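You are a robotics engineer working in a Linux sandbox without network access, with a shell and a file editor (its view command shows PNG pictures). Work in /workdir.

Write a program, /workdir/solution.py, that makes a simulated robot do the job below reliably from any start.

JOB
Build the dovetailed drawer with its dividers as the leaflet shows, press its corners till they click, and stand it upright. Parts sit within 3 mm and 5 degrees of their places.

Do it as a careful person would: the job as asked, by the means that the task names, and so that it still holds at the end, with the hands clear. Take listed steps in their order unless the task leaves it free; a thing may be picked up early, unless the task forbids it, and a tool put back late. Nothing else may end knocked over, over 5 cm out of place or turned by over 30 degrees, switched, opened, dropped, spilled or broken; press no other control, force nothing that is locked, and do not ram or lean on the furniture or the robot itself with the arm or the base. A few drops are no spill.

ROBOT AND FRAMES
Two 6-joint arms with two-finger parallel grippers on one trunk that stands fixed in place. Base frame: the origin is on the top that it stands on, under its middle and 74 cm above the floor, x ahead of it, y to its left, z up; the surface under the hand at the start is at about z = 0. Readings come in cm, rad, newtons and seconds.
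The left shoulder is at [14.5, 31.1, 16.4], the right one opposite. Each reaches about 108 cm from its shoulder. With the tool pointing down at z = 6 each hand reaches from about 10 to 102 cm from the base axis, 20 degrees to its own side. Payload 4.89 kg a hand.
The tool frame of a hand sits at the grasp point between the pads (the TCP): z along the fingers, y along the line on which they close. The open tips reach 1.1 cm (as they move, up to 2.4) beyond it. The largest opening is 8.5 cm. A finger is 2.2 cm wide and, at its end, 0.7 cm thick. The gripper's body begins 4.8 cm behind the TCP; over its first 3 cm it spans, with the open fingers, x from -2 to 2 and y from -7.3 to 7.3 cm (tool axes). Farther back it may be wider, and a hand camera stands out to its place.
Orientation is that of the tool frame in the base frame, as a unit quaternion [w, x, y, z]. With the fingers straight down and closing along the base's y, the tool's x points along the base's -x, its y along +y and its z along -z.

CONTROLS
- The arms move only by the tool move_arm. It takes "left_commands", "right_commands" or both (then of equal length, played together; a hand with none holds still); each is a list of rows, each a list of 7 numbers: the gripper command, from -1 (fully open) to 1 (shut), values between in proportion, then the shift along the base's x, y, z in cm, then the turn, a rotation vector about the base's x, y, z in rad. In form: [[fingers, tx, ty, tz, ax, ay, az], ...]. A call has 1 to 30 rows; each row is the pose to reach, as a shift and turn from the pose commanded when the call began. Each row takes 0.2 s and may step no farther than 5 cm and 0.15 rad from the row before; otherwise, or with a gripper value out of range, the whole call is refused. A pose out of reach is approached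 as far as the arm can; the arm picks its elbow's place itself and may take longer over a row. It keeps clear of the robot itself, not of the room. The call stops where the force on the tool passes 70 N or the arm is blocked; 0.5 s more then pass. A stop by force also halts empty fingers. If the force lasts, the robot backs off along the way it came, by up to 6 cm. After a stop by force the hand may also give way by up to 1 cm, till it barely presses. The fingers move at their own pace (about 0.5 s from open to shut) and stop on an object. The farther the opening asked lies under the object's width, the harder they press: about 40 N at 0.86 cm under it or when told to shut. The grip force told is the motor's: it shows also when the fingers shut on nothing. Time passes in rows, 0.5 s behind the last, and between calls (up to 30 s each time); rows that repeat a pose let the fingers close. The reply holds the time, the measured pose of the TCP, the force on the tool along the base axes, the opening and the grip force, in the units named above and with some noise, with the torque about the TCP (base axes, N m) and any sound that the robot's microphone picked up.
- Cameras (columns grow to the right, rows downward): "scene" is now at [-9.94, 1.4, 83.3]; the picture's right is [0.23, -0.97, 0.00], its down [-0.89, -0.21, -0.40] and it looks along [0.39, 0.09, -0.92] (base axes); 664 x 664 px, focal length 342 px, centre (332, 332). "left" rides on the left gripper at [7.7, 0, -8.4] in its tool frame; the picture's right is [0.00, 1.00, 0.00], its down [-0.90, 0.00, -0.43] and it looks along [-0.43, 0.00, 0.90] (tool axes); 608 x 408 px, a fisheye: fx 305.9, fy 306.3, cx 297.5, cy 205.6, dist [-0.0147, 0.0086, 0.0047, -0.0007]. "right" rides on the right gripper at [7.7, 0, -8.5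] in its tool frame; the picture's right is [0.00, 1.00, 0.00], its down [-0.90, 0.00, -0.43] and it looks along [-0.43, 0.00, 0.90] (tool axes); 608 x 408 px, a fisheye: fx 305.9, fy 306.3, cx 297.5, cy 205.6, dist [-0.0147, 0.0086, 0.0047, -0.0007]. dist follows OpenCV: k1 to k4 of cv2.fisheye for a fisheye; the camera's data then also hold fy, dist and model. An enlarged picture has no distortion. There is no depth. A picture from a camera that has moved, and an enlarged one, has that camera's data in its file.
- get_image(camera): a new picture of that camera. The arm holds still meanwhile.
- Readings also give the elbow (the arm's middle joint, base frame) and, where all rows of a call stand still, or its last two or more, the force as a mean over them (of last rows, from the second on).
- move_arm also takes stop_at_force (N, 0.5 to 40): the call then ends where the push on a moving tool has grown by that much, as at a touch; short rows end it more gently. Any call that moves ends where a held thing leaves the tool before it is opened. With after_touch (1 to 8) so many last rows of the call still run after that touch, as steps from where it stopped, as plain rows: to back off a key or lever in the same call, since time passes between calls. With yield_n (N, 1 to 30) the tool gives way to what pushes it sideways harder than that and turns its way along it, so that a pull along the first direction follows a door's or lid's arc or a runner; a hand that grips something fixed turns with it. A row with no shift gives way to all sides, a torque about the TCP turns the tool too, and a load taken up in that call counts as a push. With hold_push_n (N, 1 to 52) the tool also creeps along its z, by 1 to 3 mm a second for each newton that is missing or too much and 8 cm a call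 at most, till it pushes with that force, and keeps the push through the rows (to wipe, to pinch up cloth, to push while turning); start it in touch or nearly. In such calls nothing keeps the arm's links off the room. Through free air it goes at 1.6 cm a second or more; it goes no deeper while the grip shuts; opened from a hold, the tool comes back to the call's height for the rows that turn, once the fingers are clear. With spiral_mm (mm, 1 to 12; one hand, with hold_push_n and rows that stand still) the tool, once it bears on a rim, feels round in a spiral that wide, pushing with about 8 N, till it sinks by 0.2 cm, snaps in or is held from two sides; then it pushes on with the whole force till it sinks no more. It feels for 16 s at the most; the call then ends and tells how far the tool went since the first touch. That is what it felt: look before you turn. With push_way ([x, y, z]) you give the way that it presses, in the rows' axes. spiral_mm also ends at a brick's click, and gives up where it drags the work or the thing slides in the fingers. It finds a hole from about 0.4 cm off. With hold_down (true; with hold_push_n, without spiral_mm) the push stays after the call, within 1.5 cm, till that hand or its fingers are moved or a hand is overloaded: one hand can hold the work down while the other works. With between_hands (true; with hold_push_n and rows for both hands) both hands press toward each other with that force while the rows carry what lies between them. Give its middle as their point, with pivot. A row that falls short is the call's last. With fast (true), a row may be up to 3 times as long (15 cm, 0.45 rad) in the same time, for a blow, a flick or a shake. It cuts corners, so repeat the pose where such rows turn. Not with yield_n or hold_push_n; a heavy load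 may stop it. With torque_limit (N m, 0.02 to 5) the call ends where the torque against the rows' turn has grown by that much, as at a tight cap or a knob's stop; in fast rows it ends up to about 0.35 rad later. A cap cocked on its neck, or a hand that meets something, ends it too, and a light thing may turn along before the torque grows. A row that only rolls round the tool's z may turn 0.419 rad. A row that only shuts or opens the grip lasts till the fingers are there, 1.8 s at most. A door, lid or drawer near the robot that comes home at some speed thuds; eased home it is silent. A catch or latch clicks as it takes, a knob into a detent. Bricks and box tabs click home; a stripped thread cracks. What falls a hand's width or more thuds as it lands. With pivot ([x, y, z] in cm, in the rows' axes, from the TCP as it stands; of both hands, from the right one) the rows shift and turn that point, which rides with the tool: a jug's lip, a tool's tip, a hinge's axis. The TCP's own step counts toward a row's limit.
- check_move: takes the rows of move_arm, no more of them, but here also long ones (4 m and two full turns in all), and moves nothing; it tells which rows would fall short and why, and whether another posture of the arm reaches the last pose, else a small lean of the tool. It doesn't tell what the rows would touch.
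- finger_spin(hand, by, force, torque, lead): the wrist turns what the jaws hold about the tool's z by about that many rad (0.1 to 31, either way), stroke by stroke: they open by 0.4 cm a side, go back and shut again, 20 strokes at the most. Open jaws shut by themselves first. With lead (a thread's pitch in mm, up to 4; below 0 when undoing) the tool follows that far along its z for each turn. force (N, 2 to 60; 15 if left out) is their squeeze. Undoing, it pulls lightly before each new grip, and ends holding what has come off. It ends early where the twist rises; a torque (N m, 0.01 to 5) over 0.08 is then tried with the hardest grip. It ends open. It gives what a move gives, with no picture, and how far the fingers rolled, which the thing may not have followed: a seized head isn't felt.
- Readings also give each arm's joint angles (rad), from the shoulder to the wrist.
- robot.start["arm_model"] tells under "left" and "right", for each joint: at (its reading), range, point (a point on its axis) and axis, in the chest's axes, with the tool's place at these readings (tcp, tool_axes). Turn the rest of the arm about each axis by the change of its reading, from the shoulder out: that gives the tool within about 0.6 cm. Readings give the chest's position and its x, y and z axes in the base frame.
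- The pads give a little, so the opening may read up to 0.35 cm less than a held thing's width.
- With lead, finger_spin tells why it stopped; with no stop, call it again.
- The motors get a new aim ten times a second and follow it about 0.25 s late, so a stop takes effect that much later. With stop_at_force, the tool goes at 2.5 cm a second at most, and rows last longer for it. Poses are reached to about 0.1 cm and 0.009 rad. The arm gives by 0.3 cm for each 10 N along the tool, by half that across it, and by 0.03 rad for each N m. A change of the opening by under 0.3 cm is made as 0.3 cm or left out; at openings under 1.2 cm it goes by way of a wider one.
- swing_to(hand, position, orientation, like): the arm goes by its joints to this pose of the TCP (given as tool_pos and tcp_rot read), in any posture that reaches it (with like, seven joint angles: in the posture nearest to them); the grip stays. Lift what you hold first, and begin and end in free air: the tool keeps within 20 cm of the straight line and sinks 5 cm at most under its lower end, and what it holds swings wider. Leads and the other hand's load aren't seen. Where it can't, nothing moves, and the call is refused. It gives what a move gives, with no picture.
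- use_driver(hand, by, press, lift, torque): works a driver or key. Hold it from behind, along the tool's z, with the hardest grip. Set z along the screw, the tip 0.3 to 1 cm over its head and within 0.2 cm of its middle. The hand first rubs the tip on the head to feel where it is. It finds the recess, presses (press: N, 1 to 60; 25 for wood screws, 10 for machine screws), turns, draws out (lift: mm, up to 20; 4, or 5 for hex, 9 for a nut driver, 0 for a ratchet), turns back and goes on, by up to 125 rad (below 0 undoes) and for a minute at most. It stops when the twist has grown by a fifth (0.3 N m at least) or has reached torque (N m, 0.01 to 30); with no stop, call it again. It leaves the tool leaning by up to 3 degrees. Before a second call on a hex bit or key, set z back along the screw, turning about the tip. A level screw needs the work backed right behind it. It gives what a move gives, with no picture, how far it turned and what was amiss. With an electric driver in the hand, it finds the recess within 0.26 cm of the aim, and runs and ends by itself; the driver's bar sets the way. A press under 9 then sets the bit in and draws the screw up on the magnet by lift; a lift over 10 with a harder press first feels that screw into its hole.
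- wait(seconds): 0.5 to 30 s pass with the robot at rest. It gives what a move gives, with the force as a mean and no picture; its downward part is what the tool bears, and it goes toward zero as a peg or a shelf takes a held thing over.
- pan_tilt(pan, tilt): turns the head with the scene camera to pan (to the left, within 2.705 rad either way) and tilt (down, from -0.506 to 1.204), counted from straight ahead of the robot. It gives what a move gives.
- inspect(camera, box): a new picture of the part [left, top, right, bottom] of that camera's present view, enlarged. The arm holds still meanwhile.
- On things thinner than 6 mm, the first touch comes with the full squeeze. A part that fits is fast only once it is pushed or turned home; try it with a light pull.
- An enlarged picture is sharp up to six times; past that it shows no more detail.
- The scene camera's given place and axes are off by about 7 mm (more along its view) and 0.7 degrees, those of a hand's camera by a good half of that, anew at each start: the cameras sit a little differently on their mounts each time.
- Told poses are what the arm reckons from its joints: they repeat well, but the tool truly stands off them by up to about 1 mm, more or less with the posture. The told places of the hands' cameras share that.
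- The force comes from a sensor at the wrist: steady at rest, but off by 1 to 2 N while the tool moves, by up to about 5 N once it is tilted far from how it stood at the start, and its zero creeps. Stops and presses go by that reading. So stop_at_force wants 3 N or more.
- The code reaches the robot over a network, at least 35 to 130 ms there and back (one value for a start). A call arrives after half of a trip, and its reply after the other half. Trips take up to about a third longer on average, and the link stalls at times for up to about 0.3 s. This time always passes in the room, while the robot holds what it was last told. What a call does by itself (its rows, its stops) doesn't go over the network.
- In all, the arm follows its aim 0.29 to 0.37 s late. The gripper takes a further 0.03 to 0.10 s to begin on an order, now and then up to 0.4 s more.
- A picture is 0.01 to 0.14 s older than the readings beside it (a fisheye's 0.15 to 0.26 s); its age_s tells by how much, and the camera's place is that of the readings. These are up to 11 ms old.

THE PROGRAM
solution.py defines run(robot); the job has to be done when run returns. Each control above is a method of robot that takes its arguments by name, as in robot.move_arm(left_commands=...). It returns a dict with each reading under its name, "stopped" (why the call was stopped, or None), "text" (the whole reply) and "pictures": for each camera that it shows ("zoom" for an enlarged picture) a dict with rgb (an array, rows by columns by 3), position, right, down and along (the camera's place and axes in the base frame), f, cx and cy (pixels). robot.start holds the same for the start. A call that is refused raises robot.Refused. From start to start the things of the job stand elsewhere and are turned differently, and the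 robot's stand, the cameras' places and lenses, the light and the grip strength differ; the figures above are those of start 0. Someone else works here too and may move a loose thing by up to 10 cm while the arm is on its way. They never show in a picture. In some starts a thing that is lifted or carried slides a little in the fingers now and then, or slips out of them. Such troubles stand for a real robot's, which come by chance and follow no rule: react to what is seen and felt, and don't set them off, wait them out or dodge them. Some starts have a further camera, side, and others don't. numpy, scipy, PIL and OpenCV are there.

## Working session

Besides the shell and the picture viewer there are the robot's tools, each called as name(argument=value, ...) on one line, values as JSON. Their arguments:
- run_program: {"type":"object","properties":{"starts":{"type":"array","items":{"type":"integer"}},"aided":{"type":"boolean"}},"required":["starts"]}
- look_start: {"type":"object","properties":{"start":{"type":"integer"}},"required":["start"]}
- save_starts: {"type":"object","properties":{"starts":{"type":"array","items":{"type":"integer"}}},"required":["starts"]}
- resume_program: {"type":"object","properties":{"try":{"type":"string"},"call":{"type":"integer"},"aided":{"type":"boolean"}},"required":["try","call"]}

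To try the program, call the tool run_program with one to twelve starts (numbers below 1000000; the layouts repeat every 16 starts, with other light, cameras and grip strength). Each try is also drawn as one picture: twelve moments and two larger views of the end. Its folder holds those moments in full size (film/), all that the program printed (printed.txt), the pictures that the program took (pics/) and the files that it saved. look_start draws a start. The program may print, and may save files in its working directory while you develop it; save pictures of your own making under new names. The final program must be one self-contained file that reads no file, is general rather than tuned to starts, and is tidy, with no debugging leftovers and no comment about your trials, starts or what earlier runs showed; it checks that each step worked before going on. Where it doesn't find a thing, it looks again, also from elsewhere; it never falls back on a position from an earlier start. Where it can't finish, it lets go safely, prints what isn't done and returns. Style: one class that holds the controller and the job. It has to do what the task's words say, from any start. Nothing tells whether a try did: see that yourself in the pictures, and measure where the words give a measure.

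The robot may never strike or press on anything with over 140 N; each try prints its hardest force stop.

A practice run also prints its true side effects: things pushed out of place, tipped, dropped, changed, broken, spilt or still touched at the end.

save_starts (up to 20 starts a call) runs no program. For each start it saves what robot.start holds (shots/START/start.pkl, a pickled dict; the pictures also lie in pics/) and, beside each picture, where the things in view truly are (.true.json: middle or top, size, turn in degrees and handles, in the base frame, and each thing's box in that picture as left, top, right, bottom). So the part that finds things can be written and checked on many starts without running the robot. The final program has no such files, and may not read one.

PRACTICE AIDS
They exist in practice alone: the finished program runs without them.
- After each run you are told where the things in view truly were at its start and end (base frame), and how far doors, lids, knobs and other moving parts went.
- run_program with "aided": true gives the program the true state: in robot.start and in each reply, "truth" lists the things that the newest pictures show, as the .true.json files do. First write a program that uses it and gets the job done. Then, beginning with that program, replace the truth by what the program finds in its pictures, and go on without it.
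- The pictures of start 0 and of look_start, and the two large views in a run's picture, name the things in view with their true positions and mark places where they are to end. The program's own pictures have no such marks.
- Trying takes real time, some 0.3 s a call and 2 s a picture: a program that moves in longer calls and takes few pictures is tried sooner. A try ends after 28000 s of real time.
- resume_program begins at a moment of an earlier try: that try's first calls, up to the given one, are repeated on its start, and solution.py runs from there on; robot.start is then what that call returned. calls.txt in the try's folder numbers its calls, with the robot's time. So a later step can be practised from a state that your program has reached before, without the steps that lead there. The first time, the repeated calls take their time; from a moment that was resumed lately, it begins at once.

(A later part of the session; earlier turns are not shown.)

```bash
cd /workdir; cat solution.py | sed -n 1000,1420p
```

```text
        options = {"stop_at_force": guard} if guard else {}
        for k in range(0, len(path), 28):
            stretch = path[k:k + 28]
            rows = [[self.jaw[hand]] + difference(self.aim[hand], tool).tolist() for tool in stretch]
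            self.now = self.robot.move_arm(**{hand + "_commands": rows}, **options)
            miss = difference(stretch[-1], self.tool(hand))
            give = 0.05 * np.linalg.norm(self.force(hand))
            short = np.linalg.norm(miss[:3]) > 0.4 + give or np.linalg.norm(miss[3:]) > 0.03 + 0.1 * give
            stopped = self.now["stopped"]
            self.aim[hand] = self.tool(hand) if short else stretch[-1]
            if stopped:
                self.aim = {side: self.tool(side) for side in HANDS}
            self.feel()
            if guard and stopped:
                return True
            if stopped or short:
                raise Trouble(f"the {hand} arm did not get through ({stopped or 'out of reach'})")
        return False

    def move(self, hand, goal, pace=1.0, guard=None):
        return self.play(hand, between(self.aim[hand], goal, pace) + [goal] * 2, guard)

    def fingers(self, hand, opening):
        command = float(np.clip(1 - opening / 4.25, -1, 1))
        if command != self.jaw[hand]:
            self.jaw[hand] = command
            self.play(hand, [self.aim[hand]])

    def free_hands(self):
        return [hand for hand in HANDS if not self.held[hand]]

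    def things(self, *apart):
        return [part for part in self.parts.values() if not part.lost and all(part is not other for other in apart)]

    def sections(self, hand, tool):
        """The balls that fill an arm, by its sections."""
        return vars(arm_balls(self.arms[hand], joints_for(self.arms[hand], tool), self.opening(hand)))

    def arm_body(self, hand, tool):
        """An arm as an obstacle, with the distance that the robot keeps from itself."""
        return Record(balls=np.vstack([balls + [0, 0, 0, 2 if name == "camera" else 4]
                                       for name, balls in self.sections(hand, tool).items()]))

    def obstacles(self, hand):
        """All that stands in this hand's way, the other arm included."""
        return [self.arm_body(OTHER[hand], self.aim[OTHER[hand]]), self.unseen] + self.things(self.held[hand])

    def room(self, hand, tool, bodies, opening, load=None, handled=(), deft=1):
        """The least gap between the arm, with its tool at this pose, and itself or the bodies; below zero also in a
        strained posture.  The fingers may touch what is handled, and their gap to the rest counts `deft` times."""
        arm = self.arms[hand]
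        joints = joints_for(arm, tool)
        comfort = ease(arm, tool, joints)
        if comfort < 0:
            return 10 * comfort
        mine = arm_balls(arm, joints, opening)
        stiff = np.vstack([mine.wrist + [0, 0, 0, WRIST_MARGIN], mine.camera, mine.palm])
        forearm = mine.forearm + [0, 0, 0, LINK_MARGIN]
        outer, trunk = np.vstack([mine.fingers, stiff, forearm]), np.vstack([mine.base, mine.upper, POLE])
        lowest = (outer[:, 2] - outer[:, 3]).min()
        if lowest < -0.1:
            return lowest
        gaps = [gap(np.vstack([mine.wrist, mine.palm, mine.fingers]), trunk).min() - 4,
                gap(mine.camera, np.vstack([trunk, mine.forearm])).min() - 2.2,
                gap(np.vstack([mine.upper, mine.forearm]), POLE).min() - 2.5, (forearm[:, 2] - forearm[:, 3]).min()]
        gaps += [clearance(mine.upper, body).min() + 2 for body in bodies if body is not self.unseen]
        if load is not None:
            points = as_balls(apply(tool @ load.grip, load.shape.points[::6]))
            outer = np.vstack([outer, points])
            gaps += [points[:, 2].min(), gap(points, trunk).min() - LINK_MARGIN]
        weights = np.where(np.arange(len(outer)) < len(mine.fingers), deft, 1)
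        return min(gaps + [(clearance(outer, body) * weights).min() for body in bodies]
                   + [clearance(stiff, body).min() for body in handled])

    def route(self, hand, goal, tries=400):
        """Poses that lead to the goal by the joints: detours grow from both ends till they meet."""
        arm, bodies = self.arms[hand], self.obstacles(hand)

        def room(tool):
            return min(self.room(hand, tool, bodies, self.opening(hand), self.held[hand]), tool[2, 3] - 2.4)

        def wanted(tool):
            # The way may be as tight as its ends are near them, but it has to come out of any touch at once.
            nears = [(spare, np.linalg.norm(tool[:3, 3] - place)) for place, spare in ends]
            return min(2.5, *(max(spare + 0.15 * far, min(spare + 0.6 * far, 0.3)) for spare, far in nears))

        def free(start, end):
            path = swing(arm, start, end)
            return all(room(tool) >= wanted(tool) for offset in (2, 0, 3, 1) for tool in path[offset::4])

        ends = [(tool[:3, 3], room(tool) - 0.3) for tool in (self.aim[hand], goal)]
        if ends[1][1] < -0.3:
            return None
        trees = [[[joints_for(arm, tool)]] for tool in (self.aim[hand], goal)]
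        for attempt in range(tries):
            mine, others = trees[attempt % 2], trees[1 - attempt % 2]
            branch = mine[self.dice.integers(len(mine))]
            if attempt:
                step = self.dice.normal([0, 0, 8, 0, 0, 0], [5, 5, 5, 0.15, 0.15, 0.15]) * self.dice.uniform(0.3, 1.5)
                joints = joints_for(arm, moved(posture(arm, branch[-1])[0], step))
                if not free(branch[-1], joints):
                    continue
                branch = branch + [joints]
                mine.append(branch)
            partner = max(others, key=lambda other: posture(arm, other[-1])[0][2, 3] * self.dice.random())
            if free(branch[-1], partner[-1]):
                stops, path = (partner + branch[::-1]) if attempt % 2 else (branch + partner[::-1]), []
                while len(stops) > 1:
                    last = next(k for k in range(len(stops) - 1, 0, -1) if k == 1 or free(stops[0], stops[k]))
                    path += swing(arm, stops[0], stops[last])
                    stops = stops[last:]
                return path + [goal] * 2
        return None

    def travel(self, hand, goal):
        path = self.route(hand, goal)
        if path is None:
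            raise Trouble(f"there is no free way for the {hand} arm")
        self.play(hand, path)

    def back_off(self, hand):
        """Draws the empty fingers clear: along their length, or straight up if the arm has no room for that."""
        ways, bodies = (self.aim[hand] @ shift(z=-6), shift(z=6) @ self.aim[hand]), self.obstacles(hand)
        rooms = [self.room(hand, tool, bodies[:2], self.opening(hand), handled=bodies[2:]) for tool in ways]
        self.move(hand, ways[np.argmax(np.minimum(rooms, 0.1))], guard=15)

    def fixtures(self, hand):
        """What stands in this hand's way besides the parts, while the other hand is parked."""
        return [self.arm_body(OTHER[hand], self.parking(OTHER[hand])), self.unseen]

    def parking(self, hand):
        return tool_pose((34, self.arms[hand].side * 60, 35), self.arms[hand].side * 30)

    def park(self, hand):
        if np.linalg.norm(difference(self.aim[hand], self.parking(hand))) > 0.5:
            self.travel(hand, self.parking(hand))

    # ------------------------------------------------------------ seeing

    def screens(self, hand, tool):
        """What of the robot may come before this hand's camera, with its tool at this pose."""
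        other = OTHER[hand]
        mine, theirs = self.sections(hand, tool), self.sections(other, self.tool(other))
        links = [arm[name] for arm in (mine, theirs) for name in ("base", "upper", "forearm", "wrist")]
        links.append(theirs["camera"])
        return [Record(balls=np.vstack(links)), Record(shape=gripper(round(self.opening(hand), 1)), pose=tool),
                Record(shape=gripper(round(self.opening(other), 1)), pose=self.tool(other))]

    def view(self, hand, points, margin=10):
        """An enlarged picture of the points by a hand's camera."""
        camera = self.cameras[hand]
        lens, size = camera.lens, np.array(camera.lens["rgb"].shape[1::-1])
        local = apply(inverse(self.tool(hand) @ camera.eye @ camera.pose), points)
        radius = np.hypot(local[:, 0], local[:, 1])
        angle = np.arctan2(radius, local[:, 2])
        bent = angle * np.polyval(list(lens["dist"][::-1]) + [1], angle ** 2) / np.maximum(radius, 1e-9)
        pixels = np.clip(local[:, :2] * bent[:, None] * lens["f"] + [lens["cx"], lens["cy"]], 0, size)
        middle, half = (pixels.max(0) + pixels.min(0)) / 2, np.clip(np.ptp(pixels, axis=0) / 2 + margin, 50, 240)
        box = np.clip([middle - half, middle + half], 0, size).astype(int).ravel().tolist()
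        view = make_view(self.robot.inspect(camera=hand, box=box)["pictures"]["zoom"], camera, 0.01)
        view.screens = self.screens(hand, self.tool(hand))
        return view

    def vantage(self, hand, spots, sights, ranges, watched=(), sweeps=()):
        """Takes the hand to where its camera sees the spots from near one of the directions `sights`, past all
        but the watched things and clear of the other arm's poses `sweeps`; False if there is no such place."""
        middle, arm = spots.mean(0), self.arms[hand]
        self.fingers(hand, 8.5)
        bodies = self.obstacles(hand) + [self.arm_body(OTHER[hand], tool) for tool in sweeps]
        mount, present = inverse(self.cameras[hand].eye), joints_for(arm, self.aim[hand])
        rolls, options, choices = [spin(Z, roll) @ spin(X, -9) for roll in range(0, 360, 45)], [], []
        for azimuth, elevation in itertools.product(range(0, 360, 15), (10, 20, 32, 45, 58, 70, 82)):
            axes = spin(Z, azimuth) @ spin(Y, 90 + elevation)
            angle = np.arccos(np.clip(max(sights @ -axes[:3, 2]), -1, 1))
            for far, roll in itertools.product(ranges if angle < 0.7 else (), rolls):
                eye = pose(middle - far * axes[:3, 2]) @ axes @ roll
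                joints, local = joints_for(arm, eye @ mount), apply(inverse(eye), spots)
                if ease(arm, eye @ mount, joints) > 0 and (abs(local[:, :2]) < local[:, 2:] * [1.0, 0.65]).all():
                    cost = angle + far / 50 + 0.06 * abs(joints - present).max() + self.whim(hand, eye) / 3
                    options.append((cost, eye))
        for cost, eye in sorted(options, key=lambda option: option[0]):
            tool = eye @ mount
            if len(choices) < 80 and tool[2, 3] > 6 and self.room(hand, tool, bodies, 8.5) > 2:
                screens = self.screens(hand, tool) + self.things(*watched)
                covered = np.any([hidden(body, spots, eye[:3, 3]) for body in screens], 0).mean()
                choices.append((cost + 2 * covered, tool))
        for _, tool in sorted(choices, key=lambda choice: choice[0])[:8]:
            path = self.route(hand, tool, 80)
            if path:
                self.play(hand, path)
                return True
        return False

    def overview(self, place, sight=Z):
        """A view from above of the table around a place, by the nearer free hand; none if neither gets there."""
        place = np.r_[place[:2], 0]
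        spots = place + block((-11, 0, 11), (-11, 0, 11), [0])
        for hand in sorted(self.free_hands(), key=lambda hand: np.linalg.norm(self.arms[hand].base - place)):
            self.park(OTHER[hand])
            if self.vantage(hand, spots, unit(np.array([sight])), (46, 50), self.things()):
                return [self.view(hand, place + block((-20, 20), (-20, 20), [0]), 0)]
        return []

    def inside_mat(self, points):
        """How far the points lie inside the mat's outline."""
        return -(self.mat[:, :2] @ np.atleast_2d(points)[:, :2].T + self.mat[:, 2:]).max(0)

    def grounded(self, body):
        """The lift that sets a body on the mat or on the bare table."""
        return shift(z=0.2 * (self.inside_mat(centre(body))[0] > 0) - edge_points(body)[:, 2].min())

    def group(self, part):
        """The part with all that shares a holder with it."""
        return [other for other in self.parts.values() if other is part or part.stand and other.stand == part.stand]

    def locate(self, part, views):
        """Moves a part and its group to where the views show them best; True if that is sure."""
        group = self.group(part)
        whole, known, best, found = together(group), self.things(*group), 0, SAME
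        for place, view in candidates(views, whole, known):
            guess = Record(shape=whole.shape, pose=place)
            far = max(np.linalg.norm(centre(guess) - view.pose[:3, 3]) / 45, 1)
            search([view], guess, slides(0.6 * far, 0.2, 0.02), blur=0.25)
            probes = [Record(shape=body.shape, pose=guess.pose @ body.pose, doubt=[0.5 * far] * 3 + [0.02] * 3)
                      for body in group]
            fit([view], probes, known, far * np.array([0.5, 0.3, 0.2, 0.15]))
            merit = np.mean([probe.share * framed(view, edge_points(probe)).mean() for probe in probes])
            if merit > best:
                best, found = merit, self.grounded(guess) @ guess.pose
        for body in group:
            body.pose, body.merit, body.lost = found @ body.pose, best, best < min(body.sure for body in group)
        return not part.lost

    def retrieve(self, part, place):
        """Looks around a place, from three sides, for a fallen part, however it lies."""
        sights = (0.3, 0.45, 1), (-0.3, 0, 1), (0.3, -0.45, 1)
        views = [view for sight in sights for view in self.overview(place, sight)]
        if part is self.drawer and len(self.members) > 1:
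            for angle in (90, 0):
                if part.lost:
                    part.pose = part.origin @ spin(X, angle)
                    part.fallen = not self.locate(part, views)
        elif len(views) > 1:
            self.pick_out(part, views)

    def pick_out(self, part, views):
        """Moves a part to the pose, resting on the table or on the known things, that the views show best."""
        known, (frame, half), last, best = self.things(part), plank(part.shape), part.pose[:3, :3], 0
        fresh = [unexplained(view, known, part.ruddy) for view in views]
        places = [box @ inverse(frame) @ twin for box in planks(fresh, half, known) for twin in twins(part.shape)]
        for place in [part.origin] + [self.drawer.pose @ seat for seat in part.seats] + places:
            guess = Record(shape=part.shape, pose=place, doubt=[0.5] * 3 + [0.1] * 3)
            fit(views, [guess], known, (0.3, 0.2, 0.15))
            points = as_balls(edge_points(guess))
            sunk = min([points[:, 2].min()] + [np.percentile(clearance(points, body), 10) for body in known])
            unturned = 100 + np.trace(last.T @ place[:3, :3])
            merit = guess.share * search(fresh, guess, np.zeros((1, 6)), known) * unturned
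            if guess.share > part.faint and sunk > -0.4 and merit > best:
                best, part.pose, part.merit = merit, guess.pose, guess.share
                part.lost = guess.share < min(part.sure, 0.55)

    def find(self, part, views=()):
        """Looks for a part in the views, then from above where it seems to be, then from other places.
        A faint find counts once the next look agrees with it."""
        way, places = part.pose[:3, 1], block((26, 48), range(-48, 73, 24), [0])
        if views:
            self.locate(part, views)
        for place in [centre(part)] + sorted(places, key=lambda place: np.linalg.norm(place - centre(part))):
            if not part.lost:
                break
            before, part.merit = centre(part), 0
            self.retrieve(part, place) if part.fallen else self.locate(part, self.overview(place))
            if part.merit > 0.65 * part.sure and np.linalg.norm(centre(part) - before) < 1:
                for body in self.group(part):
                    body.lost = False
        if part.name == "front" and not part.fallen and part.pose[:3, 1] @ way < 0:
            # Face down, the front looks alike both ways round.
            part.pose = slid(part, centre(part), 180)
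        if part.lost:
            raise Trouble(f"the {part.name} is nowhere to be seen")

    def survey(self):
        """Finds the mat by the head camera, and all the things around it by the hands' cameras."""
        for hand in HANDS:
            self.move(hand, shift(z=max(0, 36 - self.aim[hand][2, 3])) @ self.aim[hand], 2.5)
        for hand in HANDS:
            self.park(hand)
        for pan in (0.0, 0.4, -0.4, None):
            scene = make_view(self.robot.get_image(camera="scene")["pictures"]["scene"], Record(pose=SAME), 0.01)
            outline = green_sheet(scene)
            if outline is not None:
                break
            if pan is None:
                raise Trouble("the mat is nowhere to be seen")
            self.now = self.robot.pan_tilt(pan=pan, tilt=1.15)
        middle = np.r_[(outline.min(0) + outline.max(0)) / 2, 0]
        box = project(scene, middle + block((16, 50), (-40, 40), (0, 28)))
        box = np.clip([box.min(0), box.max(0)], 0, scene.mask.shape[::-1]).astype(int).ravel().tolist()
        behind = make_view(self.robot.inspect(camera="scene", box=box)["pictures"]["zoom"], scene.mount, 0.01)
        views = self.overview(middle + 50 * Y) + self.overview(middle + 25 * Y)
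        for view in self.overview(middle):
            views.append(view)
            outline = next(sheet for sheet in (green_sheet(view), outline) if sheet is not None)
        self.mat = ConvexHull(outline).equations
        views += self.overview(middle + (-6, -30, 0)) + self.overview(middle + (17, -32, 0))
        leaflet = self.parts["leaflet"]
        self.find(leaflet, [behind])
        behind.stance.doubt = stance_doubt(1)
        refit(views + [behind], leaflet, (), (1.8, 1.2, 0.7, 0.4), 2)
        for name in ("left side", "back", "rack", "right side", "front", "holder"):
            part = self.parts[name]
            if name == "front":
                like_back = heading(self.parts["back"].pose[:3, 1]) - heading(part.pose[:3, 1])
                part.pose = slid(part, centre(part), like_back)
            self.find(part, views)
        self.unseen = Record(shape=bulk([block((10, 80), (-120, 120), (0, 28))]), pose=shift(x=centre(leaflet)[0]))

    def calibrate(self, hand):
        """Finds how the camera truly sits on the hand, from several views of the left side."""
        side, camera, views = self.drawer, self.cameras[hand], []
        if side.lost:
            self.find(side)
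        self.park(OTHER[hand])
        self.fingers(hand, 8.5)
        before, bodies, taken = side.pose, self.obstacles(hand), [np.zeros(4)]
        stops = []
        for dx, dy, yaw in block((-4, 0, 4, 9), (-10, -5, 0, 5, 10), range(-120, 121, 20)):
            tool = tool_pose(centre(side) + (dx, dy, 21.5), yaw)
            local = apply(inverse(tool @ camera.eye), corners(side))
            if (abs(local[:, :2]) < local[:, 2:] * [0.9, 0.6]).all() and self.room(hand, tool, bodies, 8.5) > 2:
                stops.append((np.r_[dx, dy, 10 * np.cos(np.radians(yaw)), 10 * np.sin(np.radians(yaw))], tool))
        while stops and len(views) < 5:
            stop, tool = stops.pop(np.argmax([np.linalg.norm(stop - taken, axis=1).min() for stop, _ in stops]))
            path = self.route(hand, tool, 80)
            if path:
                self.play(hand, path)
                taken.append(stop)
                view, probe = self.view(hand, corners(side), 25), Record(shape=side.shape, pose=side.pose)
                steps = lattice((E[0], 2, 0.25), (E[1], 2, 0.25), (E[2], 1, 0.5), (E[5], 0.06, 0.02))
                search([view], probe, steps, blur=0.3)
                view.stance.pose = side.pose @ inverse(probe.pose) @ view.stance.pose
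                view.stance.doubt = stance_doubt(0.02)
                views.append(view)
        refit(views, side, (), (0.35, 0.25, 0.15, 0.1, 0.06), 2, mounts=[camera])
        if len(views) < 3 or side.share < side.sure:
            side.pose, side.lost, camera.pose = before, True, SAME
            raise Trouble(f"the {hand} camera could not be calibrated")

    def spot(self, hand, part, wide=True):
        """Pins a resting part down by one picture from where the hand is; it is lost if it is not about there."""
        group, along = self.group(part), lengthwise(part)
        before, whole = [body.pose for body in group], together(group)
        view = self.view(hand, corners(whole if wide else part), 30)
        ways = np.r_[along, 0, 0, 0], np.r_[np.cross(Z, along), 0, 0, 0], E[5]
        if wide:
            search([view], whole, lattice(*zip(ways, (9, 1.8, 0.09), (0.3, 0.3, 0.03))), self.things(*group), 0.3)
            for body in group:
                body.pose = whole.pose @ body.pose
        search([view], part, lattice(*zip(ways, (1.2, 0.5, 0.03), (0.1, 0.1, 0.01))), self.things(), 0.12)
        refit([view], part, self.things(), (0.25, 0.15, 0.1, 0.06))
        if part.share < part.sure * (0.55 if self.setbacks else 0.65) or part.seen < 30:
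            for body, place in zip(group, before):
                body.pose, body.lost = place, True
            raise Trouble(f"the {part.name} is not where it was")

    def glances(self, hand, regions, both):
        """Views of the regions by this hand's camera, whose place counts as true, and by the other's."""
        views = []
        for side, spread in ((hand, 0.02), (OTHER[hand], 0.12))[:1 + both]:
            mine = [self.view(side, points, 5) for points in regions]
            for view in mine:
                view.stance = mine[0].stance
                view.stance.doubt = stance_doubt(spread)
            views += mine
        return views

    def gauge(self, hand, part, views, far, beside=()):
        """Measures how a held part lies, together with the bodies beside it, and so how it has slid in the fingers."""
        bodies, results = [part, *beside], []
        starts = [[body.pose for body in bodies]]
        unslide(views, part, self.tool(hand), beside, far)
        part.doubt = slack_doubt(part.grip)
        for poses in starts + [[body.pose for body in bodies], None]:
            for body, place in zip(bodies, poses or max(results, key=lambda result: result[0])[1]):
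                body.pose = place
            part.told = part.pose
            fit(views, bodies, self.things(), (0.2, 0.12, 0.07, 0.05) if poses else (0.07, 0.05))
            results.append((part.share, [body.pose for body in bodies]))
        if part.share < 0.3:
            part.pose = self.tool(hand) @ part.grip
            raise Trouble(f"the {part.name} is not where it should be in the fingers")
        part.grip = inverse(self.tool(hand)) @ part.pose

    def examine(self, hand, part):
        """Looks at the inner face of a held wall to see on which side its groove runs."""
        inward = unit((centre(self.drawer) - centre(part)) * [1, 1, 0]) + 0.5 * Z
        if self.vantage(OTHER[hand], corners(part), unit(inward[None]), (26, 32, 38), [part]):
            views, shares = self.glances(hand, [corners(part)], True), []
            for twin in twins(part.shape)[::3]:
                probe = Record(shape=part.shape, pose=part.pose @ twin, doubt=slack_doubt(part.grip))
                unslide(views, probe, self.tool(hand), self.things(part), 3.5)
                fit(views, [probe], self.things(part))
                shares.append((probe.share + 0.04 * (twin is SAME), twin))
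            twin = max(shares, key=lambda share: share[0])[1]
            part.grip, part.pose, part.fallen = part.grip @ twin, part.pose @ twin, False
            if twin is not SAME:
                raise Trouble(f"the {part.name} is the wrong way round")

    def look(self, hand, part, watched, close):
        """Measures how the held part lies to the drawer."""
        drawer, before = self.drawer, self.drawer.pose
        keys = apply(shift(z=self.misfit(part)[:, 2].mean()) @ drawer.pose @ part.seat, part.keys)
        cubes = [key + block(*[(-3, 3) if close else (-7, 7)] * 3) for key in keys]
        views = self.glances(hand, cubes if close else [np.vstack(cubes)], watched)
        if not close:
            search(views, drawer, slides(1.2, 0.15, 0.015), self.things(), 0.2)
        refit(views, drawer, self.things(), (0.3, 0.2, 0.12), 0.3)
        if drawer.share < 0.3:
            drawer.pose, drawer.lost = before, True
            raise Trouble("the drawer is not where it was")
        self.gauge(hand, part, views, 1.5 if close else 3.5, [drawer])
```

```bash
cd /workdir; cat solution.py | sed -n 1420,1730p
```

```text
        self.gauge(hand, part, views, 1.5 if close else 3.5, [drawer])
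        return views

    def seated(self, hand, part, watched):
        """Whether the pictures show the held part in its seat, or there about as clearly as anywhere."""
        views = self.look(hand, part, watched, False)
        probe = Record(shape=part.shape, pose=self.drawer.pose @ part.seat, doubt=[0.06] * 3 + [0.004] * 3)
        fit(views, [probe], self.things(part), (0.1, 0.07, 0.05))
        return abs(self.misfit(part)).max() < 0.35 or probe.share > 0.85 * part.share

    # ------------------------------------------------------------ handling

    def effort(self, hand, tool):
        """How awkward a pose is for a hand."""
        reach = np.linalg.norm(tool[:2, 3] - self.arms[hand].base[:2])
        return 2 * (1 + tool[2, 2]) + reach / 100 + self.whim(hand, tool)

    def gaps(self, hand, tool, back, opening, bodies, handled=()):
        """The room that a hand has at a pose, and on its way there."""
        yield self.room(hand, tool, bodies, opening, handled=handled, deft=3)
        yield self.room(hand, pose(back) @ tool, bodies, opening, handled=handled, deft=3)

    def placings(self, hand, part, hold, base, bodies):
        """The ways (cost, gaps, seat) in which a part, so held, can go into a drawer that has the pose `base`."""
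        for seat in part.seats:
            tool = base @ seat @ hold.tool
            if tool[2, 2] < -0.5 and abs(hold.tool[1, 1]) > 0.9 and hold.offset < 6:
                yield (0.15 * hold.offset + self.effort(hand, tool),
                       self.gaps(hand, tool, (part.ready + 5) * Z, hold.opening, bodies), seat)

    def plan(self, part, base, others, choices):
        """The room, and the best hand and hold of the choices, for bringing a part into a drawer that has the pose
        `base`; without one, for taking it up by an end so that it can be handed over."""
        options = []
        for hand in self.free_hands():
            bodies = self.fixtures(hand) + others
            for hold in choices:
                grasp, up = part.pose @ hold.tool, part.pose[:3, :3] @ hold.up
                if grasp[2, 2] < -0.1 and up[2] > -0.2:
                    outward = np.linalg.norm(np.cross(apply(hold.tool, -3 * Z) - part.shape.middle, hold.up))
                    by_an_end = [(-0.4 * outward, (), None)]
                    ends = by_an_end if base is None else self.placings(hand, part, hold, base, bodies)
                    for cost, gaps, seat in ends:
                        cost += self.effort(hand, grasp)
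                        if seat is not None:
                            cost += 0.05 * np.linalg.norm(difference(part.pose, base @ seat)[3:])
                        taking = self.gaps(hand, grasp, 10 * up, hold.opening, bodies, [part])
                        options.append((cost, itertools.chain(taking, gaps), (hand, hold)))
        return roomiest(options)

    def clasp(self, hand, part, hold):
        """Sets the open fingers round a part from close by, and shuts them."""
        grasp = part.pose @ hold.tool
        self.move(hand, grasp, 0.4, guard=6)
        if (self.tool(hand) - grasp)[:3, 3] @ part.pose[:3, :3] @ hold.up > 0.35:
            raise Trouble(f"the fingers did not get round the {part.name}")
        if hold.width > 2:
            self.fingers(hand, hold.width + 0.4)
        self.fingers(hand, 0)
        if not hold.width / 2 < self.opening(hand) < hold.width + 0.3:
            self.fingers(hand, hold.opening)
            raise Trouble(f"the fingers did not get hold of the {part.name}")
        part.grip, part.width = squeezed(inverse(self.tool(hand)) @ part.pose, part.shape), hold.width
        self.held[hand] = part

    def drag(self, part):
        """Slides a part that lies too tight for the fingers out into the open, under their shut tips."""
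        others, (frame, half), options = self.things(part), plank(part.shape), []
        frame, points = part.pose @ frame, apply(part.pose, part.shape.points[::4]) + 0.3 * Z

        def free(places):
            return min(clearance(as_balls(places), body).min() for body in others)

        def gaps(hand, tool, step):
            yield 3 + 5 * min(free(np.vstack(np.linspace(points, points + step, 8))) - min(free(points), 0.3), 0)
            for goal in (tool, shift(z=7) @ tool, pose(step / 2) @ tool, pose(step) @ tool):
                yield self.room(hand, goal, self.fixtures(hand) + others, 0, deft=3)

        tops = apply(frame, block((-5, 0, 5), (-5, 0, 5) if half[1] > 7 else [0], [np.copysign(half[2], frame[2, 2])]))
        for angle, far, top in itertools.product(range(0, 360, 15), (5, 9, 13), tops):
            step = apply(spin(Z, angle), far * lengthwise(part))
            onto_mat = np.diff(self.inside_mat([top, top + step]).clip(-5, 0))[0]
            cost = 0.1 * far + 0.3 * top[2] - 0.01 * step @ (top - frame[:3, 3]) + max(onto_mat, 0)
            cost += 0.15 * max(np.linalg.norm(frame[:3, 3] + step - BOTH_REACH) - 15, 0)
            cost -= min(free([frame[:3, 3] + step]), half[1] + 4.5)
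            # Too steeply downhill, the fingertips would slide off.
            cost += 100 * max(0.77 - abs(unit(0.5 * unit(step) - Z) @ frame[:3, 2]), 0)
            for hand, yaw in itertools.product(self.free_hands(), range(0, 360, 90)):
                tool = pinch(top, heading(frame[:3, 0]) + yaw, 0, 0)
                options.append((cost + self.effort(hand, tool), gaps(hand, tool, step), (hand, tool, step)))
        choice = roomiest(options)[1]
        if choice:
            hand, tool, step = choice
            self.park(OTHER[hand])
            self.touch(hand, tool)
            self.press(hand, 10)
            self.move(hand, pose(step) @ self.aim[hand], 0.5, guard=22)

    def touch(self, hand, tool, opening=0):
        """Sets the fingertips down at this pose."""
        self.fingers(hand, opening)
        self.travel(hand, shift(z=7) @ tool)
        self.move(hand, shift(z=0.8) @ tool)
        if not self.move(hand, shift(z=-0.7) @ tool, 0.15, guard=5):
            raise Trouble("the fingertips met nothing")

    def scoop(self, part):
        """Takes up a plate that lies flat: one hand stops its far rim while a pad of the other raises the near
        rim and slides under it.  Tells which hand has it; None if there is no room."""
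        others, options = self.things(part), []

        def gaps(hand, path, stop):
            yield from self.gaps(OTHER[hand], stop, 7 * Z, 0, self.fixtures(OTHER[hand]) + others)
            bodies = [self.arm_body(OTHER[hand], stop), self.unseen] + others
            for tool in [shift(z=7) @ path[0]] + path:
                yield self.room(hand, tool, bodies, SCOOP_OPENING, deft=3)

        square = [hold for hold in holds(part) if hold.offset == 0 and hold.tool[:3, 2] @ hold.up < -0.99]
        stops = [pinch((-1.6, 0, 0), yaw, lean, 0) for yaw in range(0, 360, 90) for lean in (0, 25, -25)]
        stops = [stop for stop in stops if stop[0, 2] < 0.01]
        for hand, hold, twin, stop in itertools.product(HANDS, square, twins(part.shape)[:2], stops):
            place, length = part.pose @ twin, np.ptp(part.shape.points @ hold.up)
            outward, side = place[:3, :3] @ hold.up, -np.sign((place @ hold.tool)[2, 1])
            hinge = pose(centre(part) - length / 2 * outward - 0.2 * Z) @ spin(Z, heading(outward))
            path, stop = scooping(hinge, length + 0.8, side), hinge @ stop
            cost = self.effort(hand, path[0]) + self.effort(OTHER[hand], stop) - hold.up[2] / 2
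            options.append((cost, gaps(hand, path, stop), (hand, hold, hinge, length, side, stop)))
        choice = roomiest(options)[1]
        if not choice:
            return None
        hand, hold, hinge, length, side, stop = choice
        self.park(hand)
        self.touch(OTHER[hand], stop)
        part.origin, part.lost = part.pose, True
        self.touch(hand, scooping(hinge, length + 0.8, side)[0], SCOOP_OPENING)
        if not self.move(hand, pose(-2.6 * hinge[:3, 0]) @ self.aim[hand], 0.15, guard=8):
            raise Trouble(f"the pad did not meet the rim of the {part.name}")
        path = scooping(hinge, length, side)
        hinge = pose((self.aim[hand] - path[0])[:3, 3] - 0.25 * hinge[:3, 0]) @ hinge
        path = [self.aim[hand]] + scooping(hinge, length, side)
        self.play(hand, [tool for ends in zip(path, path[1:]) for tool in between(*ends, 0.5)] + path[-1:] * 2)
        part.pose = self.aim[hand] @ inverse(hold.tool)
        self.clasp(hand, part, hold)
        part.lost = False
        self.back_off(OTHER[hand])
        self.move(hand, shift(z=6) @ self.aim[hand], 0.7)
        return hand

    def pick_up(self, part, base):
        """Lifts a part, if possible in a hold in which it can be fitted; tells which hand has it."""
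        if part.lost:
            self.find(part)
        others, choices, before = self.things(part), list(holds(part)), centre(part)
        choice = self.plan(part, base, others, choices)[1] or self.plan(part, None, others, choices)[1]
        if not choice:
            hand = part.name == "bottom" and np.ptp(corners(part)[:, 2]) < 1 and self.scoop(part)
            if hand:
                return hand
            part.lost = True
            if part.fallen:
                self.drag(part)
            raise Trouble(f"there is no room to take the {part.name}")
        hand, hold = choice

        def above(height, aside=0.0):
            return part.pose @ pose(height * hold.up + aside * hold.tool[:3, 1]) @ hold.tool

        # Seen right on its edge, a thin plate shows too little of itself.
        ways = (-1, 1) if hold.width < 0.5 else [0]
        aside = max(ways, key=lambda way: self.room(hand, above(10, 7 * way), others, hold.opening))
        self.park(OTHER[hand])
        self.fingers(hand, hold.opening)
        self.travel(hand, above(10, 7 * aside))
        self.spot(hand, part)
        if np.linalg.norm(centre(part) - before) > 3:
            raise Trouble(f"the {part.name} has been moved")
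        self.move(hand, above(part.bite + 1.5, 3 * aside))
        self.spot(hand, part, wide=False)
        if aside:
            self.move(hand, above(part.bite + 1.5))
        self.clasp(hand, part, hold)
        part.origin, part.stand = part.pose, None
        lifts = [pose(6 * Z + along * lengthwise(part)) @ self.aim[hand] for along in (0, 3, -3, 6, -6)]
        self.move(hand, max(lifts, key=lambda tool: min(self.room(hand, tool, [], hold.width, part), 0.3)), 0.7)
        return hand

    def meeting(self, giver, part, hold, place):
        """The gaps of both arms as a part, at this pose, passes from one hand to the other."""
        taker, bodies = OTHER[giver], self.things(part) + [self.unseen]
        giving, taking = place @ inverse(part.grip), place @ hold.tool
        yield self.room(giver, giving, bodies, part.width, part) - 1
        yield self.room(taker, taking, bodies, hold.opening) - 1
        yield from self.gaps(taker, taking, 9 * place[:3, :3] @ hold.up, hold.opening, [self.arm_body(giver, giving)])
        yield self.room(giver, giving @ shift(z=-6), [self.arm_body(taker, taking)], part.width + 2, deft=3)

    def hand_over(self, giver, base):
        """Passes the held part to the other hand, if possible into a hold in which it can be fitted."""
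        part, taker = self.held[giver], OTHER[giver]
        self.park(taker)
        mine, bodies, options = inverse(part.grip), self.fixtures(taker) + self.things(part), []
        balls = np.vstack(list(hand_balls(mine, part.width + 2).values()))
        for hold in holds(part):
            if gap(np.vstack(list(hand_balls(hold.tool, hold.opening).values())), balls).min() > 4:
                fits = roomiest(self.placings(taker, part, hold, base, bodies))[1] is not None
                cost = 0.15 * hold.offset + 1 + hold.tool[:3, 2] @ hold.up if fits else 5 - 0.4 * hold.offset
                apart = unit(apply(mine, -20 * Z) - apply(hold.tool, -20 * Z)) * self.arms[giver].side
                ahead = unit(np.cross(mine[:3, 2] + hold.tool[:3, 2] + 0.01, apart))
                for _ in range(40 if fits else 4):
                    middle = self.dice.uniform((30, -20, 14), (50, 20, 30))
                    place = (pose(middle) @ turn(self.dice.normal(0, (0.2, 0.5, 0.4)))
                             @ pose(axes=np.array([ahead, apart, np.cross(ahead, apart)])) @ pose(-part.shape.middle))
                    awkward = self.effort(giver, place @ mine) + self.effort(taker, place @ hold.tool)
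                    gaps = self.meeting(giver, part, hold, place)
                    options.append((cost + 0.3 * awkward + middle[2] / 30, gaps, (hold, place)))
        choice = roomiest(options)[1]
        if not choice or self.held[taker]:
            raise Trouble(f"the {part.name} cannot be handed over")
        hold, place = choice
        self.travel(giver, place @ mine)
        self.fingers(taker, hold.opening)
        for height, far in ((9, 3.5), (part.bite + 2, 1)):
            goal = part.pose @ pose(height * hold.up) @ hold.tool
            self.travel(taker, goal) if far > 1 else self.move(taker, goal)
            before = part.pose
            self.gauge(giver, part, self.glances(taker, [corners(part)], True), far)
            if abs(corners(part) - apply(before, part.shape.box)).max() > 1.5:
                raise Trouble(f"the {part.name} has slid in the fingers")
        self.clasp(taker, part, hold)
        self.release(giver, self.opening(giver) + 2)
        return taker

    def fetch(self, part, base):
        """Gets a part into a hand, held so that it can go into a drawer that has the pose `base`; tells which hand."""
        hand = next((hand for hand in HANDS if self.held[hand] is part), None) or self.pick_up(part, base)
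        for _ in range(4):
            tool = inverse(part.grip)
            tips = apply(tool, tip_reach(part.width) * Z) - part.shape.middle
            offset = abs(tips[np.ptp(part.shape.box, axis=0).argmax()]) - 0.7
            hold = Record(tool=tool, opening=part.width + part.slack, offset=offset)
            part.seat = roomiest(self.placings(hand, part, hold, base, self.fixtures(hand) + self.things(part)))[1]
            if part.seat is not None:
                self.park(OTHER[hand])
                return hand
            hand = self.hand_over(hand, base)
        raise Trouble(f"there is no way to hold the {part.name} for fitting it")

    def release(self, hand, opening):
        self.held[hand] = None
        self.move(hand, self.tool(hand), 0.3)
        self.fingers(hand, opening)
        self.back_off(hand)

    def misfit(self, part, height=0.0):
        """How far a part's key points are from their places, or from this height above them."""
        return apply(part.pose, part.keys) - apply(shift(z=height) @ self.drawer.pose @ part.seat, part.keys)

    def come_down(self, hand, goal):
        """Reaches the goal with every joint coming from the same side, so that their friction tells alike."""
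        arm = self.arms[hand]
        joints, above = (joints_for(arm, tool) for tool in (goal, shift(z=1) @ goal))
        start = posture(arm, above + np.where(above < joints - 0.002, -1, 1) * [0.005, 0, 0, 0.008, 0.012, 0.016])[0]
        self.play(hand, between(self.aim[hand], start, 0.7) + [start] + between(start, goal, 0.3) + [goal] * 2)

    def align(self, hand, part, watched):
        """Brings the held part right over its seat, till a close look agrees."""
        for attempt in range(5):
            if attempt:
                self.look(hand, part, watched, True)
            settled = attempt and abs(self.misfit(part, part.ready)).max() < 0.3
            for _ in range(5):
                error = abs(self.misfit(part, part.ready))
                if (error <= (0.04, 0.04, 0.15)).all():
                    break
                step = difference(part.pose, shift(z=part.ready) @ self.drawer.pose @ part.seat, part.shape.middle)
                goal = moved(part.pose, step * (1 if error.max() > 0.15 else 0.7), part.shape.middle)
                self.come_down(hand, goal @ inverse(part.pose) @ self.aim[hand])
            if settled:
                return
        raise Trouble(f"the {part.name} does not come into line")

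    def sink(self, hand, part):
        """Lowers the held part into its seat; where it catches, it feels round in a small circle."""
        catches, clicks = 0, self.clicks
        while catches < 3:
            height, top = self.misfit(part)[:, 2].mean(), self.aim[hand]
            mouth, home = shift(z=-min(1.2, height)) @ top, shift(z=-height - 0.3) @ top
            self.play(hand, between(top, mouth, 0.12) + between(mouth, home, 0.25), guard=4 + catches)
            left = self.misfit(part)[:, 2].mean()
            if left < 0.28 or self.clicks > clicks:
                return
            catches = catches + 1 if left > height - 0.6 else 0
            here, radius = shift(z=-0.1) @ self.aim[hand], 0.07 + 0.04 * catches
            self.play(hand, [spin(Z, 45 * k, here[:3, 3]) @ shift(x=radius) @ spin(Z, -45 * k, here[:3, 3]) @ here
                             for k in range(12)] + [here])
        raise Trouble(f"the {part.name} does not go in")

    def press(self, hand, least, clicks=0, stride=0.2):
        """Pushes straight down in steps with at least this force, and harder till so many clicks have been heard."""
        rest = self.force(hand)
        for _ in range(20):
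            push = self.force(hand) - rest
            missing = (least if self.clicks >= clicks else 50) - push[2]
            if missing < 0:
                return
            deeper = min(stride, 0.1 + 0.03 * missing)
            self.move(hand, shift(0.012 * push[0], 0.012 * push[1], -deeper) @ self.aim[hand], stride / 2)

    # ------------------------------------------------------------ the job

    def tipping(self, standing, others):
        """How well the drawer can be laid on its underside from this pose, held by its back, and by which hand."""
```

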